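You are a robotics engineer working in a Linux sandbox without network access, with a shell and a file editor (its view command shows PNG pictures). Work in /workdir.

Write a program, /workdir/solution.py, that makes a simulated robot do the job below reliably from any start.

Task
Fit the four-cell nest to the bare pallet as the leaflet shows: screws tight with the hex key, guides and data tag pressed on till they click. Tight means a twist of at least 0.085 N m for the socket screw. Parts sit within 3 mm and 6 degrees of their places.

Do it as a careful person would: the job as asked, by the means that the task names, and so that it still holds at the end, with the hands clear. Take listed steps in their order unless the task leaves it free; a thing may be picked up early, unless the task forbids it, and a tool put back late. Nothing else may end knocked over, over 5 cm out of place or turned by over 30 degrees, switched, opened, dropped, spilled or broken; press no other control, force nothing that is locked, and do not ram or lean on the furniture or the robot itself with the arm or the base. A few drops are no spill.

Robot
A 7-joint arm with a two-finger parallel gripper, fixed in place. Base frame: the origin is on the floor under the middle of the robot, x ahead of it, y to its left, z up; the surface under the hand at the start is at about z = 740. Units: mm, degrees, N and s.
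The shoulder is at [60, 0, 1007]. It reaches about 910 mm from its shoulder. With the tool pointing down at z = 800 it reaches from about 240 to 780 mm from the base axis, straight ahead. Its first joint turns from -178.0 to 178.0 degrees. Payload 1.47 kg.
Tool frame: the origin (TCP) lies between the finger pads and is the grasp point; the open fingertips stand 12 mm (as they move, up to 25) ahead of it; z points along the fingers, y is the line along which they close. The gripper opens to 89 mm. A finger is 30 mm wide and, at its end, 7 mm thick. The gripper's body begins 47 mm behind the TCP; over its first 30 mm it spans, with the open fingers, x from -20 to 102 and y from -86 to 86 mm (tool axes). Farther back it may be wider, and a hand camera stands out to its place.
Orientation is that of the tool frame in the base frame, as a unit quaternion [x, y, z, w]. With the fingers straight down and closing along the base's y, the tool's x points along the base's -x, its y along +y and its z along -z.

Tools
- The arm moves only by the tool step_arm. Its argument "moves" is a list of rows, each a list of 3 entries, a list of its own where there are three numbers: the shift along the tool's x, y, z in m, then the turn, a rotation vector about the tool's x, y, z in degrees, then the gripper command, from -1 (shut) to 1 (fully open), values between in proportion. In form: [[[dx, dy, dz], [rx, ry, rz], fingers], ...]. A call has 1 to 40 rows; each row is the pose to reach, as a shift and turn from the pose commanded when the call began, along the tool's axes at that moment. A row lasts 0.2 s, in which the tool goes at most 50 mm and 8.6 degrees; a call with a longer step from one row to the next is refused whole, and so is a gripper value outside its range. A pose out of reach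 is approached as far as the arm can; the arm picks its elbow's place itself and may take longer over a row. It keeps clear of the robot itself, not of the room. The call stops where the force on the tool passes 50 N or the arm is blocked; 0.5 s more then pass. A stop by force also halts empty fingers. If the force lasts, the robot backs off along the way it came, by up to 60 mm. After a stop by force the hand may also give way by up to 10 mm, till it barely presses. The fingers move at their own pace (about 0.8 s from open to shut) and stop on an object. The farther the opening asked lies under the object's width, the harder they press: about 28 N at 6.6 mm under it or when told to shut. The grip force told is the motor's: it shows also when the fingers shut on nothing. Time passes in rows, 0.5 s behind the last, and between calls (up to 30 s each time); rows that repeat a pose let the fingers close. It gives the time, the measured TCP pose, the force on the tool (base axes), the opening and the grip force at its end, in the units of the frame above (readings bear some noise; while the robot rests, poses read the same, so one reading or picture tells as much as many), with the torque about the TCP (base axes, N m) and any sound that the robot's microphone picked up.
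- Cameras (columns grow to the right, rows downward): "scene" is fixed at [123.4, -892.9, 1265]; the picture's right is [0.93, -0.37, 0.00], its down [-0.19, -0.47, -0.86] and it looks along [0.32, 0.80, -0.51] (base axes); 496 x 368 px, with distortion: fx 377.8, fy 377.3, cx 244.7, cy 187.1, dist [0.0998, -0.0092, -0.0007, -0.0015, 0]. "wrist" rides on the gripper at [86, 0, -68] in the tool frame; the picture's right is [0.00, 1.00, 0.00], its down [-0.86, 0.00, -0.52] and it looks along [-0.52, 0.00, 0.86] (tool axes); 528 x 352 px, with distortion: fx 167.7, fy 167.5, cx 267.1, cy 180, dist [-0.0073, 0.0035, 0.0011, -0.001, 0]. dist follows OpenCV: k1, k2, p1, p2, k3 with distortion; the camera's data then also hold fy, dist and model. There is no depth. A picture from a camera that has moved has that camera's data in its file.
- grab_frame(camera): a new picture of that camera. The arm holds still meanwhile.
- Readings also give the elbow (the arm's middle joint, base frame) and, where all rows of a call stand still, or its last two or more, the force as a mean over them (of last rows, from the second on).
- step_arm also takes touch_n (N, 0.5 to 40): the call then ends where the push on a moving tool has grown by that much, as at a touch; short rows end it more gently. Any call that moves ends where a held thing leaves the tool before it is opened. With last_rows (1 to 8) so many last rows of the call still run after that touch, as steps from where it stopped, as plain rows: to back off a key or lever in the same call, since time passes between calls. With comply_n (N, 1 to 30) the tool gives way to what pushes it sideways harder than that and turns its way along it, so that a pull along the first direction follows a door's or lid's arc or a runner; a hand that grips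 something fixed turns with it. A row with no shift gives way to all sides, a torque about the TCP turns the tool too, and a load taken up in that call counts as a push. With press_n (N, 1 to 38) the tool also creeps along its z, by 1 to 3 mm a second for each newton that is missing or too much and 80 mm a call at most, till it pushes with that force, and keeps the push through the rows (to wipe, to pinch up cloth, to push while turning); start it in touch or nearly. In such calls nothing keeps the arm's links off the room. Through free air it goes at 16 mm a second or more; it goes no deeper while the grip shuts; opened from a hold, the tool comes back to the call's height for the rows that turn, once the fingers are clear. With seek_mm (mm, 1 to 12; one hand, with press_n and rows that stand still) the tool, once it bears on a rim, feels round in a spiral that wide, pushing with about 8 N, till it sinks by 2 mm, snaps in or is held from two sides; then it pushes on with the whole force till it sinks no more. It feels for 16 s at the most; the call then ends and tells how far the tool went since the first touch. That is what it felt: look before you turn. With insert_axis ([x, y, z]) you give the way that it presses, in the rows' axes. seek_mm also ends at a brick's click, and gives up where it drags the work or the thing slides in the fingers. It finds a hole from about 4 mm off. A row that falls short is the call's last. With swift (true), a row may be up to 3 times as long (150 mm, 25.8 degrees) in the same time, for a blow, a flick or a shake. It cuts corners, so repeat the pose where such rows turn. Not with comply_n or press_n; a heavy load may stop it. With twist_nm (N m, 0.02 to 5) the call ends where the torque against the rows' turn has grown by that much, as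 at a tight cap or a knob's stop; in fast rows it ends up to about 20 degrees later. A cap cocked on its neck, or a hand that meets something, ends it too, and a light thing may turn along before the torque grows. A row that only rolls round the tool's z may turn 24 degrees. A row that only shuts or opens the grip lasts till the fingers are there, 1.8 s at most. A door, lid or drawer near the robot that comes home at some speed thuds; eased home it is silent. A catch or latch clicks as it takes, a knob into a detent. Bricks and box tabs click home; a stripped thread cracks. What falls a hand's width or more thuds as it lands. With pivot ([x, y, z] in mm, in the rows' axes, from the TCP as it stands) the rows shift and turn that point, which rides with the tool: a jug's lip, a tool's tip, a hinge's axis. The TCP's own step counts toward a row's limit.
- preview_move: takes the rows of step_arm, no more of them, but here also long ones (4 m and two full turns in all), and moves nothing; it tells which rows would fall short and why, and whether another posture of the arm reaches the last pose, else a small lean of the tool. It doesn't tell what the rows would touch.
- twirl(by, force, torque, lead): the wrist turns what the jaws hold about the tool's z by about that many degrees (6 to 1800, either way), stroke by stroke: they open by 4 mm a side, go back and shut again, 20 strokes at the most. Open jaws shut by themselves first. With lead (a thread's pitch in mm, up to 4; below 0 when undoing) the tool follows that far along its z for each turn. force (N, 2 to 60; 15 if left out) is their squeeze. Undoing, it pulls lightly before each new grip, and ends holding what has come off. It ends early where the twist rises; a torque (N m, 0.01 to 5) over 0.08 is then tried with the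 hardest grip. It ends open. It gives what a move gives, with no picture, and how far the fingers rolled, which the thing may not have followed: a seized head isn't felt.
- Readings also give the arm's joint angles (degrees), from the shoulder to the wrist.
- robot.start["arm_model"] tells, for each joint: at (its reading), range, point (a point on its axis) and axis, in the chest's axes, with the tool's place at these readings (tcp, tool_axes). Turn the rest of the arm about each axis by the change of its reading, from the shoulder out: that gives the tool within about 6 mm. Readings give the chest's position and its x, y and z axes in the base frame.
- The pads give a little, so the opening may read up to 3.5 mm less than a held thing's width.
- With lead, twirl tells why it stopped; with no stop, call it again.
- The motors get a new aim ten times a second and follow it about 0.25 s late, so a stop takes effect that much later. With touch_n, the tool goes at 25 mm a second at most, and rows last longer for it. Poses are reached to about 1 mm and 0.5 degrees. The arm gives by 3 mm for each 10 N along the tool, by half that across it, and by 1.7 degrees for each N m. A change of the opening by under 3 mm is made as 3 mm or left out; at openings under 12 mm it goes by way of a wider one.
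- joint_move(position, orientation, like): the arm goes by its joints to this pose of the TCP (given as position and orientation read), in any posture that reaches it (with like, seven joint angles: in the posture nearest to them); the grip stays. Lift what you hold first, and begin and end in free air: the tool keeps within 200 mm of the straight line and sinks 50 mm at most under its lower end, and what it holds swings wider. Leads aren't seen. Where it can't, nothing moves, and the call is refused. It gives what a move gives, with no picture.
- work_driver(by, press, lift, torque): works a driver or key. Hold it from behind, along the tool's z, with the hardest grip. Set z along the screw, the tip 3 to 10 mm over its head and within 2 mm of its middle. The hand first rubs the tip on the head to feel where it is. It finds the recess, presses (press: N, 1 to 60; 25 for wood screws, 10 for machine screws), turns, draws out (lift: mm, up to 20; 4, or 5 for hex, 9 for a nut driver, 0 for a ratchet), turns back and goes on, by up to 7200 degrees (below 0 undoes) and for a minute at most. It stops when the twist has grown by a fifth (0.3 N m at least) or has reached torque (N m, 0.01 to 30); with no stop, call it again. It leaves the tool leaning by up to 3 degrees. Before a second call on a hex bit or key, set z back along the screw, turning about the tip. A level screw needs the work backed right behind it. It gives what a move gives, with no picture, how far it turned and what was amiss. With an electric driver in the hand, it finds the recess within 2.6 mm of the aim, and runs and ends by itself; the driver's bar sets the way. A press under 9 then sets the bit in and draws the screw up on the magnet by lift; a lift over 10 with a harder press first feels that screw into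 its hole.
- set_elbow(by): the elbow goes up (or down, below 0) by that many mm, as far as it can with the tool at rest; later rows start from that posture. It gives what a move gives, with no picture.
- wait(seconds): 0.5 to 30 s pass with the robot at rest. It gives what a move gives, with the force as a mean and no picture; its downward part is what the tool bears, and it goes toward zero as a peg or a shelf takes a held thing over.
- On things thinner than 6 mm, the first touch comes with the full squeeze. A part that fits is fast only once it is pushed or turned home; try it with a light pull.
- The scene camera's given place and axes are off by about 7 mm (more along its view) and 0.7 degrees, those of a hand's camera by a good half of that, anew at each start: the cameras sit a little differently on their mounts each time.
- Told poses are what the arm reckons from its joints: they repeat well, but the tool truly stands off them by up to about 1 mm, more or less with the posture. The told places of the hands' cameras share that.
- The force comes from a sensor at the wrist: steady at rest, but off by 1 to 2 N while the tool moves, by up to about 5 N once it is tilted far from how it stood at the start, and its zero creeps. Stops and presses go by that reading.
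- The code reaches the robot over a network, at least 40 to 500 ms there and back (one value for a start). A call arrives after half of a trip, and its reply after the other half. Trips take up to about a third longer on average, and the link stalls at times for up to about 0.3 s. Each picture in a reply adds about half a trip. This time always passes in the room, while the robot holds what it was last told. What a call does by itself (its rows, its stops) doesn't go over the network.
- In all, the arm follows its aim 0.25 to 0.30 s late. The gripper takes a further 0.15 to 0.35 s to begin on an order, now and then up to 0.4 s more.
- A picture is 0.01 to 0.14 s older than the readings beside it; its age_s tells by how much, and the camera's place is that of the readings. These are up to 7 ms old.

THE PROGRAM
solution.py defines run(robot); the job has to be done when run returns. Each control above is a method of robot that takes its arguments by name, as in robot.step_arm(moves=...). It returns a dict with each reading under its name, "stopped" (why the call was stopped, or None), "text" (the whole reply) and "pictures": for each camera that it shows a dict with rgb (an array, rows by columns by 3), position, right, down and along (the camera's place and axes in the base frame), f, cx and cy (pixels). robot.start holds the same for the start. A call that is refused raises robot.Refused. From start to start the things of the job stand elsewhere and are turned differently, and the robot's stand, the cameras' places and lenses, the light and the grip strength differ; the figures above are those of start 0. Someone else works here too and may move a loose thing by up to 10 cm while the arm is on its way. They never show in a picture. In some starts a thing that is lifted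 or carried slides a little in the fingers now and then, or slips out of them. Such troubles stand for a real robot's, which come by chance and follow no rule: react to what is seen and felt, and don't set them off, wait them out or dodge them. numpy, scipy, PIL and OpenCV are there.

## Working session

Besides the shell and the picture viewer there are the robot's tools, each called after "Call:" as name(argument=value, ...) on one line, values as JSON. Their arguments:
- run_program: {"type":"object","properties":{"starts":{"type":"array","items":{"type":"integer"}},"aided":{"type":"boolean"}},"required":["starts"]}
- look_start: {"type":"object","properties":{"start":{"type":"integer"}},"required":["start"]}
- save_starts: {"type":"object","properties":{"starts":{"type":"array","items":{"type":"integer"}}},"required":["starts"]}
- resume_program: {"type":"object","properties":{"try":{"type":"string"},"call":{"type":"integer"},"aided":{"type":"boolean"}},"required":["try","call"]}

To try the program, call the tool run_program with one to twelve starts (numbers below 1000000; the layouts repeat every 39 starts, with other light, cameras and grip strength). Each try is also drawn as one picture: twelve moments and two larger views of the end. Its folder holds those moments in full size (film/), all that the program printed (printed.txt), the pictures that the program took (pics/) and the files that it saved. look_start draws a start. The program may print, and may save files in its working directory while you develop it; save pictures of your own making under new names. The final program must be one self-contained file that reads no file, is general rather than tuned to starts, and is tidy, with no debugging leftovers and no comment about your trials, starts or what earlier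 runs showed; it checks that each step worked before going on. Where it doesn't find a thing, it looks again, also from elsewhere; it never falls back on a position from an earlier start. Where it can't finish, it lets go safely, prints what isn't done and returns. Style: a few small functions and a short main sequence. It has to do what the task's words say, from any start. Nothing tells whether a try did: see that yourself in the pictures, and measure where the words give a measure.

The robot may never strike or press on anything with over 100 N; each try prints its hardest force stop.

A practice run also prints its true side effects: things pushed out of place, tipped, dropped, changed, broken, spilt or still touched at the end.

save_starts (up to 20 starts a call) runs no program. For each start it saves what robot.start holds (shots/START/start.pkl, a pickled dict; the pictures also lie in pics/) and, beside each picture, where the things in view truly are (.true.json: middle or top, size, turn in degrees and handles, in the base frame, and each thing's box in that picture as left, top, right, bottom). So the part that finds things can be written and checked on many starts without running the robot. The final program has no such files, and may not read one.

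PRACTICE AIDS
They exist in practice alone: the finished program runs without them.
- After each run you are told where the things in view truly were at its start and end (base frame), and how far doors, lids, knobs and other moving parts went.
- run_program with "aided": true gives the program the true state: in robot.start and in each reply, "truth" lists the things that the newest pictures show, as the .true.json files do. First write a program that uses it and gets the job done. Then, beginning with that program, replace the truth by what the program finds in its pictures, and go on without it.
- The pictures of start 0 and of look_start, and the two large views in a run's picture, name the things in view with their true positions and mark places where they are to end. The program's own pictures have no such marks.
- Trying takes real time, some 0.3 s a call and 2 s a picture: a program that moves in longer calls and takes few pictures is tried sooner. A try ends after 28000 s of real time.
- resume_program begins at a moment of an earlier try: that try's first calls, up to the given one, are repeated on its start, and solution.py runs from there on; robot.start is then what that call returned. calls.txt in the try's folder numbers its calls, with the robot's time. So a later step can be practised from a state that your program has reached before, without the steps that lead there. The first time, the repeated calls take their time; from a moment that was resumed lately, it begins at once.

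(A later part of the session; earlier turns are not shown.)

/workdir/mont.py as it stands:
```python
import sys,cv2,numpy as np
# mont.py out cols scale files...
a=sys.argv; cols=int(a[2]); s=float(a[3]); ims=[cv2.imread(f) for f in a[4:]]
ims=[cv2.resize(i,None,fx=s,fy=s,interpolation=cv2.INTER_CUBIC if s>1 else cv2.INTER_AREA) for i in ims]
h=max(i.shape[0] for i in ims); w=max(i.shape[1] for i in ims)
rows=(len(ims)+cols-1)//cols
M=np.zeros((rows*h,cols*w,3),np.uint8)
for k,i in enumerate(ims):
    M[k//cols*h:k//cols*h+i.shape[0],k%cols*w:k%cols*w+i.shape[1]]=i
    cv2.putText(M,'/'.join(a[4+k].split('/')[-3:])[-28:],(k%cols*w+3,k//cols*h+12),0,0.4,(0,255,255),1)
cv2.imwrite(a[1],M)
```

```bash
cd /workdir; cat > tab.py <<'E'
import json,numpy as np,pickle
for s in range(39):
    T={}
    for c in ('scene','wrist'):
        for t in json.load(open(f'shots/{s}/pics/000_{c}.true.json'))['things']:
            T[(t['name'],tuple(t['centre']))]=t
    d=pickle.load(open(f'shots/{s}/start.pkl','rb'))
    P=[t for t in T.values() if t['name']=='bare pallet']
    P=P[0] if P else None
    n={}
    for t in T.values(): n[t['name']]=n.get(t['name'],0)+1
    odd=[(t['name'],t['tilt'],t['centre'][2]) for t in T.values() if (t['name'] in('stop post','coding peg','data tag','nest rail') and t['tilt']>3) or (t['name']=='side guide' and t['tilt']!=90) or (t['name']=='socket screw' and t['tilt']!=85)]
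    rmax=max(np.hypot(*t['centre'][:2]) for t in T.values() if t['name']!='leaflet')
    rmin=min(np.hypot(*t['centre'][:2]) for t in T.values() if t['name']!='leaflet')
    print(s,'P',P and (P['centre'],P['yaw']),'n',sum(n.values()),f'r {rmin:.0f}-{rmax:.0f}',odd,[t for t in T.values() if t['name'] not in('stop post','coding peg','data tag','nest rail','side guide','socket screw','bare pallet','leaflet')],d['position'],d['orientation'])
E
python3 tab.py
cat > solution.py <<'E'
import numpy as np
from scipy.spatial.transform import Rotation as Rot
def pose(r): return np.array(r['position'],float), Rot.from_quat(r['orientation']).as_matrix()
def down(yaw,pitch=0):
    return Rot.from_euler('z',yaw,degrees=True).as_matrix()@Rot.from_euler('y',-pitch,degrees=True).as_matrix()@np.diag([-1.,1,-1])
class A:
    def __init__(s,robot): s.r=robot; s.last=robot.start; s.g=1
    def go(s,p,R,g=None,**k):
        if g is not None: s.g=g
        p0,R0=pose(s.last); d=R0.T@(np.array(p)-p0); rv=Rot.from_matrix(R0.T@R).as_rotvec(degrees=True)
        n=int(max(np.linalg.norm(d)/45,np.linalg.norm(rv)/8,1))+1
        rows=[[list(d*i/n/1000),list(rv*i/n),s.g] for i in range(1,n+1)]
        rows=[[[float(x) for x in a],[float(x) for x in b],c] for a,b,c in rows]
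        s.last=s.r.step_arm(moves=rows,**k); print(s.last['text']); print(list(s.last.keys()), list(s.last['pictures'].keys())); return s.last
def run(robot):
    a=A(robot)
    for y in (-180,-90,0,90):
        a.go([700,y,930],down(0,30)); robot.grab_frame(camera='wrist')
    for y in (90,0,-90,-180):
        a.go([665,y,840],down(0,30)); robot.grab_frame(camera='wrist')
    a.go([560,-95,900],down(0,0)); robot.grab_frame(camera='wrist')
    a.go([560,-220,840],down(0,0)); robot.grab_frame(camera='wrist')
    a.go([560,-95,840],down(0,0)); robot.grab_frame(camera='wrist')
    a.go([560,50,840],down(0,0)); robot.grab_frame(camera='wrist')
    a.go([560,200,840],down(0,0)); robot.grab_frame(camera='wrist')
    a.go([380,-50,820],down(0,0)); robot.grab_frame(camera='wrist')
    a.go([380,-300,820],down(0,0)); robot.grab_frame(camera='wrist')
    a.go([480,-400,920],down(0,0)); robot.grab_frame(camera='wrist')
E
```

```text
0 P ([492.0, -95.0, 761.0], -90.0) n 16 r 321-795 [] [] [457.8, -69.1, 1053.6] [-0.001, 1.0, 0.0, 0.0]
1 P ([542.0, -45.0, 761.0], -90.0) n 15 r 376-844 [('socket screw', 76, 746.0)] [] [429.9, 230.2, 1036.9] [0.001, 1.0, 0.0, -0.001]
2 P ([492.0, 5.0, 761.0], -90.0) n 16 r 295-755 [('socket screw', 95, 746.0)] [{'name': 'hex key', 'centre': [522.0, -385.0, 796.0], 'size': [72.0, 18.0, 104.0], 'yaw': 0.0, 'tilt': 0, 'foot_top_z': [744.0, 848.0], 'box': [211, 210, 226, 245]}] [339.1, -283.9, 1013.7] [0.0, 1.0, -0.001, 0.001]
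3 P ([492.0, 5.0, 761.0], -90.0) n 16 r 311-745 [('socket screw', 95, 746.0), ('socket screw', 95, 746.0)] [] [513.1, 13.0, 1032.3] [0.001, 1.0, -0.001, 0.0]
4 P ([344.0, 493.0, 761.0], -45.0) n 15 r 405-844 [('socket screw', 96, 746.0)] [] [193.4, 471.8, 1065.0] [0.0, 1.0, 0.0, 0.0]
5 P ([442.0, 55.0, 761.0], -90.0) n 16 r 223-707 [('socket screw', 94, 746.0), ('socket screw', 93, 746.0)] [] [419.2, 197.2, 1047.0] [0.0, 1.0, 0.0, 0.0]
6 P ([380.0, 387.0, 761.0], -45.0) n 14 r 377-727 [] [] [208.8, 317.4, 1039.9] [0.0, 1.0, 0.0, 0.0]
7 P ([380.0, 387.0, 761.0], -45.0) n 13 r 381-781 [] [] [232.9, 291.3, 1086.9] [0.001, 1.0, 0.0, 0.0]
8 P ([450.0, 387.0, 761.0], -45.0) n 15 r 407-868 [] [] [370.0, 128.0, 1087.3] [0.0, 1.0, 0.0, 0.0]
9 P None n 15 r 372-797 [('stop post', 90, 748.0), ('side guide', 0, 760.0)] [{'name': 'hex key', 'centre': [677.0, 132.0, 796.0], 'size': [72.0, 18.0, 104.0], 'yaw': 45.0, 'tilt': 0, 'foot_top_z': [744.0, 848.0]}] [460.3, -50.2, 1002.7] [0.0, 1.0, 0.0, 0.0]
10 P ([492.0, 55.0, 761.0], -90.0) n 16 r 330-755 [('socket screw', 94, 746.0)] [{'name': 'hex key', 'centre': [522.0, -335.0, 796.0], 'size': [72.0, 18.0, 104.0], 'yaw': 0.0, 'tilt': 0, 'foot_top_z': [744.0, 848.0], 'box': [103, 170, 138, 203]}] [414.5, -21.6, 1064.5] [-0.001, 1.0, 0.0, 0.0]
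11 P None n 15 r 331-742 [('coding peg', 90, 750.0), ('socket screw', 94, 746.0)] [{'name': 'hex key', 'centre': [522.0, -385.0, 796.0], 'size': [72.0, 18.0, 104.0], 'yaw': 0.0, 'tilt': 0, 'foot_top_z': [744.0, 848.0], 'box': [211, 229, 224, 261]}] [254.8, -268.8, 1037.4] [0.0, 1.0, 0.0, 0.0]
12 P ([380.0, 387.0, 761.0], -45.0) n 15 r 365-784 [] [] [292.5, 336.7, 991.4] [-0.001, 1.0, 0.001, 0.0]
13 P ([492.0, 5.0, 761.0], -90.0) n 16 r 288-735 [] [] [451.0, 105.2, 1013.3] [0.0, 1.0, 0.0, 0.0]
14 P ([442.0, 105.0, 761.0], -90.0) n 16 r 255-728 [('socket screw', 76, 746.0)] [{'name': 'hex key', 'centre': [472.0, -285.0, 796.0], 'size': [72.0, 18.0, 104.0], 'yaw': 0.0, 'tilt': 0, 'foot_top_z': [744.0, 848.0], 'box': [231, 155, 245, 192]}] [401.8, -229.4, 1049.2] [0.0, 1.0, 0.0, 0.0]
15 P ([344.0, 493.0, 761.0], -45.0) n 14 r 400-765 [] [] [219.2, 376.5, 1069.7] [0.0, 1.0, 0.0, 0.0]
16 P ([492.0, 5.0, 761.0], -90.0) n 16 r 311-676 [('stop post', 90, 748.0), ('socket screw', 76, 746.0)] [{'name': 'hex key', 'centre': [522.0, -385.0, 796.0], 'size': [72.0, 18.0, 104.0], 'yaw': 0.0, 'tilt': 0, 'foot_top_z': [744.0, 848.0], 'box': [109, 178, 148, 216]}] [424.4, -132.1, 1012.4] [-0.001, 1.0, 0.0, 0.0]
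17 P ([492.0, -95.0, 761.0], -90.0) n 16 r 306-815 [('stop post', 38, 758.0), ('side guide', 0, 760.0), ('socket screw', 76, 746.0)] [] [457.6, 1.9, 1084.9] [0.0, 1.0, 0.0, 0.001]
18 P ([380.0, 387.0, 761.0], -45.0) n 16 r 377-873 [] [{'name': 'hex key', 'centre': [677.0, 132.0, 796.0], 'size': [72.0, 18.0, 104.0], 'yaw': 45.0, 'tilt': 0, 'foot_top_z': [744.0, 848.0], 'box': [239, 244, 267, 278]}] [407.2, 162.2, 990.4] [0.0, 1.0, 0.0, 0.0]
19 P ([542.0, 105.0, 761.0], -90.0) n 15 r 332-726 [('side guide', 0, 760.0), ('socket screw', 24, 760.0)] [] [431.6, 89.2, 1066.4] [0.0, 1.0, 0.0, 0.001]
20 P ([492.0, 55.0, 761.0], -90.0) n 16 r 317-724 [('coding peg', 90, 750.0), ('socket screw', 76, 746.0)] [{'name': 'hex key', 'centre': [522.0, -335.0, 796.0], 'size': [72.0, 18.0, 104.0], 'yaw': 0.0, 'tilt': 0, 'foot_top_z': [744.0, 848.0], 'box': [48, 154, 102, 194]}] [462.9, 7.7, 1023.6] [-0.001, 1.0, 0.0, 0.0]
21 P ([309.0, 457.0, 761.0], -45.0) n 15 r 310-789 [('stop post', 90, 748.0), ('side guide', 0, 760.0)] [] [138.0, 329.0, 1076.3] [-0.001, 1.0, 0.003, 0.001]
22 P None n 14 r 326-687 [] [{'name': 'hex key', 'centre': [522.0, -385.0, 796.0], 'size': [72.0, 18.0, 104.0], 'yaw': 0.0, 'tilt': 0, 'foot_top_z': [744.0, 848.0], 'box': [217, 235, 229, 265]}] [224.6, -279.9, 1043.4] [0.0, 1.0, 0.0, 0.0]
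23 P ([450.0, 387.0, 761.0], -45.0) n 16 r 399-848 [] [{'name': 'hex key', 'centre': [747.0, 132.0, 796.0], 'size': [72.0, 18.0, 104.0], 'yaw': 45.0, 'tilt': 0, 'foot_top_z': [744.0, 848.0], 'box': [228, 246, 253, 275]}] [419.6, 201.5, 1022.0] [0.001, 1.0, 0.001, 0.0]
24 P None n 15 r 392-756 [('stop post', 90, 748.0), ('socket screw', 76, 746.0), ('socket screw', 76, 746.0)] [{'name': 'hex key', 'centre': [641.0, 238.0, 796.0], 'size': [72.0, 18.0, 104.0], 'yaw': 45.0, 'tilt': 0, 'foot_top_z': [744.0, 848.0], 'box': [278, 205, 301, 231]}] [425.0, 183.4, 1079.3] [0.001, 1.0, 0.0, 0.0]
25 P ([442.0, 5.0, 761.0], -90.0) n 12 r 268-719 [] [] [418.6, 201.0, 1040.9] [-0.002, 1.0, -0.001, 0.0]
26 P None n 16 r 263-846 [] [{'name': 'hex key', 'centre': [522.0, -335.0, 796.0], 'size': [72.0, 18.0, 104.0], 'yaw': 0.0, 'tilt': 0, 'foot_top_z': [744.0, 848.0], 'box': [268, 195, 277, 226]}, {'name': 'prismatic cell', 'centre': [532.0, -658.0, 793.0], 'size': [26.0, 148.0, 95.0], 'yaw': -90.0, 'tilt': 0, 'foot_top_z': [746.0, 841.0], 'box': [105, 168, 165, 238]}] [356.1, -342.1, 1046.9] [-0.001, 1.0, 0.0, 0.0]
27 P ([387.0, -380.0, 761.0], -135.0) n 15 r 365-778 [('socket screw', 76, 746.0)] [] [452.7, -96.8, 1065.9] [0.0, 1.0, 0.0, 0.0]
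28 P None n 16 r 399-797 [('coding peg', 90, 750.0)] [{'name': 'hex key', 'centre': [622.0, -285.0, 796.0], 'size': [72.0, 18.0, 104.0], 'yaw': 0.0, 'tilt': 0, 'foot_top_z': [744.0, 848.0], 'box': [267, 219, 277, 255]}, {'name': 'bridge busbar', 'centre': [507.0, -615.0, 750.0], 'size': [52.0, 24.0, 20.0], 'yaw': -94.0, 'tilt': 0, 'foot_top_z': [740.0, 760.0], 'box': [106, 162, 135, 177]}] [423.5, -290.9, 998.7] [0.0, 1.0, -0.001, 0.0]
29 P ([492.0, -95.0, 761.0], -90.0) n 16 r 317-843 [('stop post', 90, 748.0)] [] [453.3, -95.2, 1026.6] [-0.001, 1.0, 0.0, 0.0]
30 P ([442.0, -45.0, 761.0], -90.0) n 16 r 255-706 [('socket screw', 94, 746.0), ('socket screw', 95, 746.0)] [] [492.8, 11.2, 1054.6] [0.0, 1.0, -0.001, 0.0]
31 P ([380.0, 387.0, 761.0], -45.0) n 15 r 367-759 [('socket screw', 76, 746.0)] [] [44.7, 448.9, 1026.4] [0.0, 1.0, 0.0, 0.0]
32 P ([492.0, 105.0, 761.0], -90.0) n 16 r 298-735 [] [{'name': 'hex key', 'centre': [522.0, -285.0, 796.0], 'size': [72.0, 18.0, 104.0], 'yaw': 0.0, 'tilt': 0, 'foot_top_z': [744.0, 848.0], 'box': [186, 139, 212, 188]}] [499.2, -189.6, 987.7] [0.0, 1.0, 0.0, 0.0]
33 P ([344.0, 422.0, 761.0], -45.0) n 16 r 328-779 [('coding peg', 90, 754.0)] [{'name': 'hex key', 'centre': [641.0, 168.0, 796.0], 'size': [72.0, 18.0, 104.0], 'yaw': 45.0, 'tilt': 0, 'foot_top_z': [744.0, 848.0], 'box': [263, 237, 287, 268]}] [364.0, 144.3, 1018.2] [0.001, 1.0, 0.0, 0.0]
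34 P None n 14 r 413-906 [('stop post', 90, 748.0)] [] [95.4, 400.4, 1028.3] [-0.001, 1.0, 0.0, 0.0]
35 P ([492.0, 55.0, 761.0], -90.0) n 16 r 299-809 [('socket screw', 95, 746.0), ('socket screw', 76, 746.0)] [{'name': 'hex key', 'centre': [522.0, -335.0, 796.0], 'size': [72.0, 18.0, 104.0], 'yaw': 0.0, 'tilt': 0, 'foot_top_z': [744.0, 848.0], 'box': [173, 179, 198, 217]}] [422.5, -189.7, 1011.4] [0.0, 1.0, 0.0, 0.001]
36 P None n 11 r 349-751 [] [] [54.9, 405.9, 1068.7] [0.0, 1.0, 0.0, 0.0]
37 P None n 14 r 315-796 [] [] [194.0, 425.0, 1070.5] [0.0, 1.0, 0.0, 0.0]
38 P ([492.0, 55.0, 761.0], -90.0) n 16 r 308-756 [('stop post', 90, 748.0), ('socket screw', 76, 746.0)] [{'name': 'hex key', 'centre': [522.0, -335.0, 796.0], 'size': [72.0, 18.0, 104.0], 'yaw': 0.0, 'tilt': 0, 'foot_top_z': [744.0, 848.0], 'box': [217, 223, 230, 256]}] [285.5, -233.9, 1026.8] [0.001, 1.0, -0.001, 0.001]
```

Call:
run_program(starts=[0], aided=true)

```text
start 0: the program ran to its end; ended at 34 s after 32 calls; force stops 0; side effects: none; picture: runs/004_start0/film.png
truly, at the start (base frame, mm): nest rail middle [519.0, 174.0, 751.0], turned 4.0 degrees; stop post middle [311.0, -234.0, 756.0], turned 119.0 degrees; stop post middle [311.0, -291.0, 756.0], turned -89.0 degrees; nest rail middle [511.0, 317.0, 751.0], turned -4.0 degrees; stop post middle [657.0, -139.0, 756.0], turned 44.0 degrees; stop post middle [457.0, -456.0, 760.0], turned -85.0 degrees; coding peg middle [340.0, -381.0, 759.0], turned -109.0 degrees; side guide middle [317.0, 158.0, 749.0], turned -61.0 degrees; socket screw middle [729.0, -316.0, 744.0], turned 1.0 degrees; socket screw middle [492.0, -517.0, 748.0], turned -168.0 degrees; side guide middle [310.0, -96.0, 749.0], turned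 179.0 degrees; socket screw middle [314.0, -510.0, 744.0], turned -126.0 degrees; socket screw middle [312.0, -329.0, 744.0], turned 171.0 degrees; data tag middle [321.0, 8.0, 748.0], turned 53.0 degrees; bare pallet middle [492.0, -95.0, 761.0], turned -90.0 degrees; leaflet middle [797.0, -40.0, 873.0], turned -93.0 degrees
truly, at the end (base frame, mm): nest rail middle [519.0, 174.0, 751.0], turned 4.0 degrees; stop post middle [311.0, -234.0, 756.0], turned 119.0 degrees; stop post middle [311.0, -291.0, 756.0], turned -89.0 degrees; nest rail middle [511.0, 317.0, 751.0], turned -4.0 degrees; stop post middle [657.0, -139.0, 756.0], turned 44.0 degrees; stop post middle [457.0, -456.0, 760.0], turned -85.0 degrees; coding peg middle [340.0, -381.0, 759.0], turned -109.0 degrees; side guide middle [317.0, 158.0, 749.0], turned -61.0 degrees; socket screw middle [729.0, -316.0, 744.0], turned 1.0 degrees; socket screw middle [492.0, -517.0, 748.0], turned -168.0 degrees; side guide middle [310.0, -96.0, 749.0], turned 179.0 degrees; socket screw middle [314.0, -510.0, 744.0], turned -126.0 degrees; socket screw middle [312.0, -329.0, 744.0], turned 171.0 degrees; data tag middle [321.0, 8.0, 748.0], turned 53.0 degrees; hex key middle [522.0, -485.0, 796.0], turned 0.0 degrees; bare pallet middle [492.0, -95.0, 761.0], turned -90.0 degrees
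 -0.3]
moment: [0.0, 0.03, 0.0]
width: 88.8
grasp_force: 0.1
joint angles: [-98.3, -52.9, 104.7, 106.7, 56.1, 68.6, 166.5]
elbow: [145.0, 231.9, 1173.0]
joints allow a turn about the tool's z of: [10.0, -360.0]
chest position: [0.1, 0.2, 1007.1]
chest axes: [[1.0, 0.0, 0.0], [0.0, 1.0, 0.0], [0.0, 0.0, 1.0]]
['stopped', 'text', 'time_s', 'position', 'orientation', 'wrist_force', 'moment', 'width', 'grasp_force', 'joint angles', 'elbow', "joints allow a turn about the tool's z of", 'chest position', 'chest axes', 'truth', 'pictures'] []
time_s: 28.6
position: [379.4, -50.1, 818.9]
orientation: [-0.002, 1.0, 0.002, 0.0]
wrist_force: [-0.3, -0.6, -0.4]
moment: [0.07, -0.04, 0.0]
width: 88.8
grasp_force: 0.1
joint angles: [-81.7, -42.3, 76.6, 153.4, 54.4, 53.9, 130.8]
elbow: [83.0, 193.0, 1231.9]
joints allow a turn about the tool's z of: [50.0, -340.0]
chest position: [0.1, 0.2, 1007.1]
chest axes: [[1.0, 0.0, 0.0], [0.0, 1.0, 0.0], [0.0, 0.0, 1.0]]
['stopped', 'text', 'time_s', 'position', 'orientation', 'wrist_force', 'moment', 'width', 'grasp_force', 'joint angles', 'elbow', "joints allow a turn about the tool's z of", 'chest position', 'chest axes', 'truth', 'pictures'] []
time_s: 31.8
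position: [380.0, -298.9, 820.6]
orientation: [0.003, 1.0, -0.002, 0.0]
wrist_force: [0.3, -0.5, -0.2]
moment: [0.1, 0.05, -0.01]
width: 88.8
grasp_force: 0.0
joint angles: [-148.3, -30.6, 103.8, 132.2, 41.6, 47.8, 107.3]
elbow: [223.1, 40.9, 1253.0]
joints allow a turn about the tool's z of: [80.0, -300.0]
chest position: [0.1, 0.2, 1007.1]
chest axes: [[1.0, 0.0, 0.0], [0.0, 1.0, 0.0], [0.0, 0.0, 1.0]]
['stopped', 'text', 'time_s', 'position', 'orientation', 'wrist_force', 'moment', 'width', 'grasp_force', 'joint angles', 'elbow', "joints allow a turn about the tool's z of", 'chest position', 'chest axes', 'truth', 'pictures'] []
time_s: 33.8
position: [479.2, -400.8, 920.2]
orientation: [-0.001, 1.0, 0.002, 0.0]
wrist_force: [0.1, -0.4, -0.7]
moment: [0.08, 0.01, -0.01]
width: 88.8
grasp_force: 0.2
joint angles: [-175.0, -42.2, 113.7, 91.6, 40.0, 73.3, 111.8]
elbow: [276.1, -29.0, 1210.2]
joints allow a turn about the tool's z of: [70.0, -280.0]
chest position: [0.1, 0.2, 1007.1]
chest axes: [[1.0, 0.0, 0.0], [0.0, 1.0, 0.0], [0.0, 0.0, 1.0]]
['stopped', 'text', 'time_s', 'position', 'orientation', 'wrist_force', 'moment', 'width', 'grasp_force', 'joint angles', 'elbow', "joints allow a turn about the tool's z of", 'chest position', 'chest axes', 'truth', 'pictures'] []
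```

```bash
cd /workdir; ls runs/004_start0 runs/004_start0/pics | head -70; cat runs/004_start0/calls.txt | cut -c1-150 | head -8; head -30 runs/004_start0/printed.txt
```

```text
runs/004_start0:
calls.txt
film
film.png
pics
printed.txt
solution.py

runs/004_start0/pics:
000_scene.json
000_scene.png
000_wrist.json
000_wrist.png
002_wrist.json
002_wrist.png
004_wrist.json
004_wrist.png
007_wrist.json
007_wrist.png
009_wrist.json
009_wrist.png
011_wrist.json
011_wrist.png
014_wrist.json
014_wrist.png
016_wrist.json
016_wrist.png
018_wrist.json
018_wrist.png
021_wrist.json
021_wrist.png
023_wrist.json
023_wrist.png
025_wrist.json
025_wrist.png
028_wrist.json
028_wrist.png
030_wrist.json
030_wrist.png
033_wrist.json
033_wrist.png
035_wrist.json
035_wrist.png
038_wrist.json
038_wrist.png
1 2.1 s step_arm
2 2.3 s grab_frame
3 4.0 s step_arm
4 4.2 s grab_frame
5 5.7 s step_arm
6 5.9 s grab_frame
7 7.5 s step_arm
8 7.8 s grab_frame
time_s: 2.1
position: [699.8, -181.8, 930.1]
orientation: [0.002, 0.967, 0.0, 0.256]
wrist_force: [-0.5, -0.6, -0.4]
moment: [0.07, -0.09, 0.01]
width: 88.8
grasp_force: 0.1
joint angles: [-144.7, -45.1, 111.6, 98.9, 72.4, 50.2, 120.3]
elbow: [269.1, 88.0, 1199.9]
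joints allow a turn about the tool's z of: [50.0, -310.0]
chest position: [0.1, 0.2, 1007.1]
chest axes: [[1.0, -0.0001, 0.0], [0.0001, 1.0, 0.0], [0.0, 0.0, 1.0]]
['stopped', 'text', 'time_s', 'position', 'orientation', 'wrist_force', 'moment', 'width', 'grasp_force', 'joint angles', 'elbow', "joints allow a turn about the tool's z of", 'chest position', 'chest axes', 'truth', 'pictures'] []
time_s: 4.0
position: [699.1, -88.3, 930.0]
orientation: [-0.002, 0.965, 0.0, 0.261]
wrist_force: [-0.5, 0.1, -0.4]
moment: [-0.03, -0.11, -0.01]
width: 88.8
grasp_force: 0.1
joint angles: [-129.6, -44.0, 107.9, 105.4, 72.1, 44.9, 126.8]
elbow: [236.0, 133.8, 1205.9]
joints allow a turn about the tool's z of: [50.0, -330.0]
chest position: [0.1, 0.2, 1007.1]
chest axes: [[1.0, 0.0001, 0.0], [-0.0001, 1.0, 0.0], [0.0, 0.0, 1.0]]
['stopped', 'text', 'time_s', 'position', 'orientation', 'wrist_force', 'moment', 'width', 'grasp_force', 'joint angles', 'elbow', "joints allow a turn about the tool's z of", 'chest position', 'chest axes', 'truth', 'pictures'] []
time_s: 5.7
position: [700.7, -0.7, 929.6]
orientation: [0.001, 0.966, 0.001, 0.259]
wrist_force: [-0.3, -0.2, -0.5]
```

```bash
cd /workdir; cat > rot.py <<'E'
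import sys,cv2
for f in sys.argv[1:]:
    cv2.imwrite('v/r_'+f.split('/')[-1],cv2.rotate(cv2.imread(f),cv2.ROTATE_180))
E
P=runs/004_start0/pics; python3 rot.py $P/0{02,04,07,09,11,14,16,18}_wrist.png; python3 mont.py v/a.png 2 1.8 v/r_0{02,04,07,09}_wrist.png;  python3 mont.py v/b.png 2 1.8 v/r_0{11,14,16,18}_wrist.png
```

```text
(no output)
```

View /workdir/v/a.png

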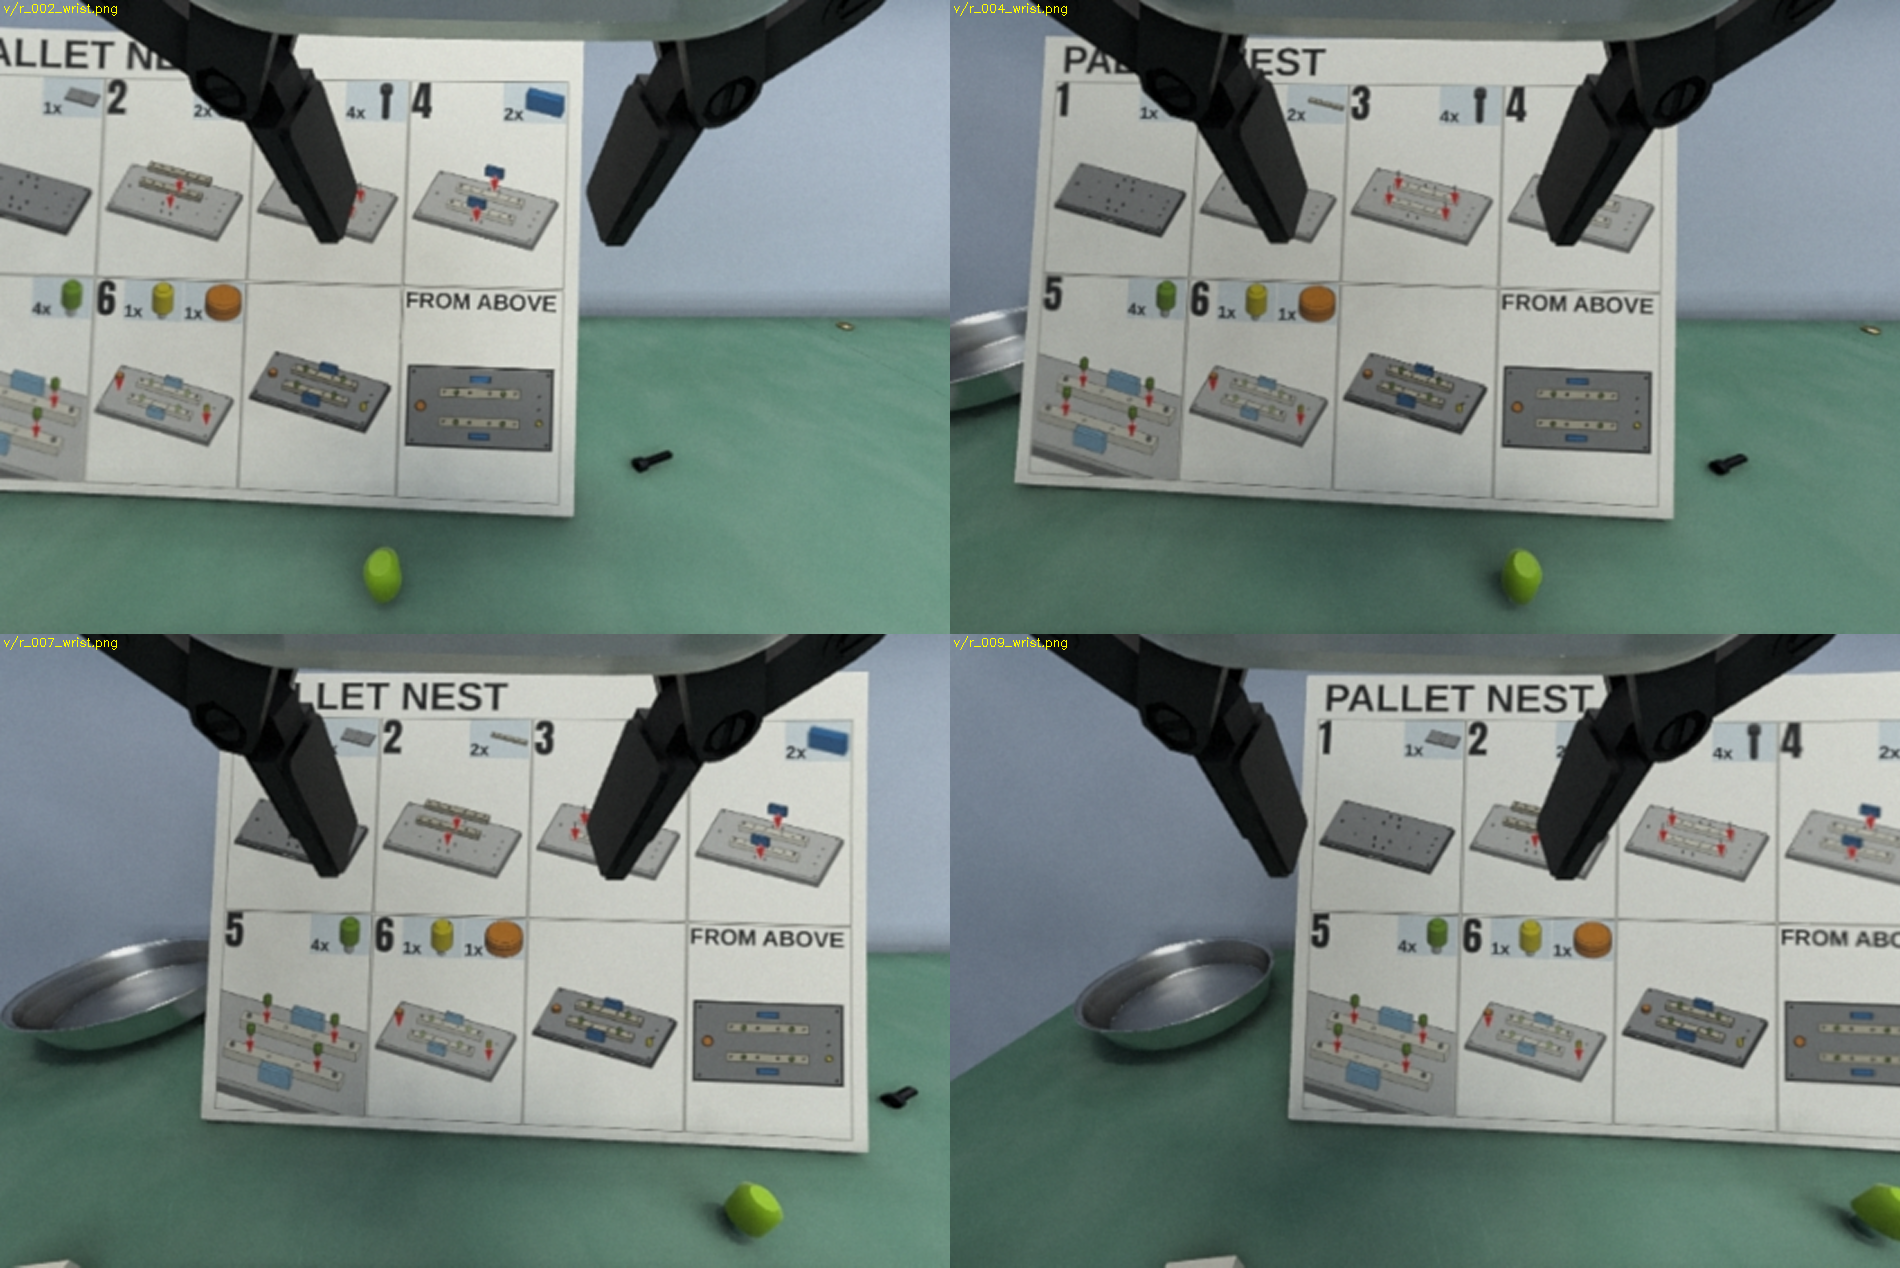

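View /workdir/v/b.png

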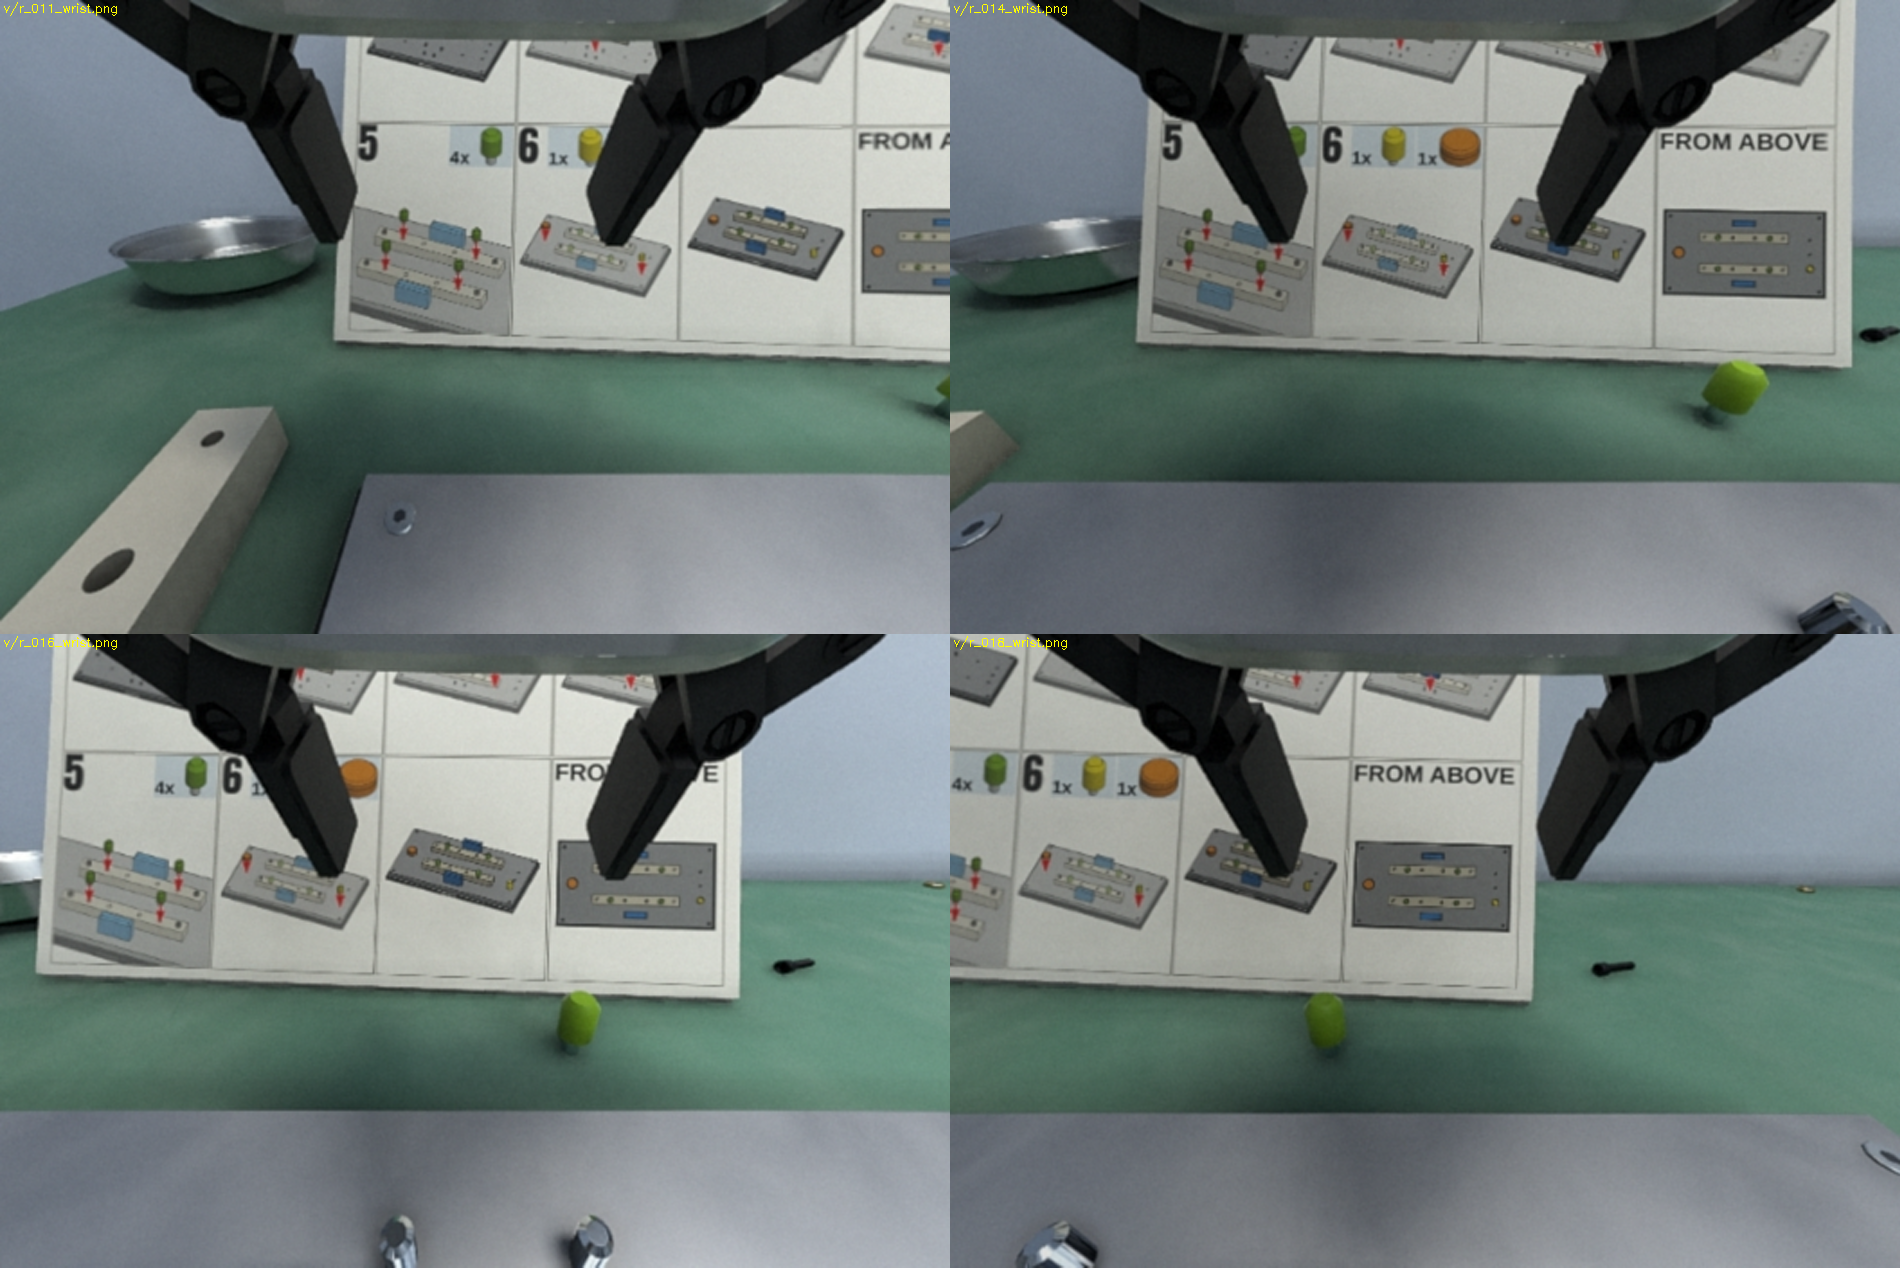

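```bash
cd /workdir; P=runs/004_start0/pics; python3 mont.py v/a.png 2 1.8 $P/0{21,23,25,28}_wrist.png;  python3 mont.py v/b.png 2 1.8 $P/0{30,33,35,38}_wrist.png
```

```text
(no output)
```

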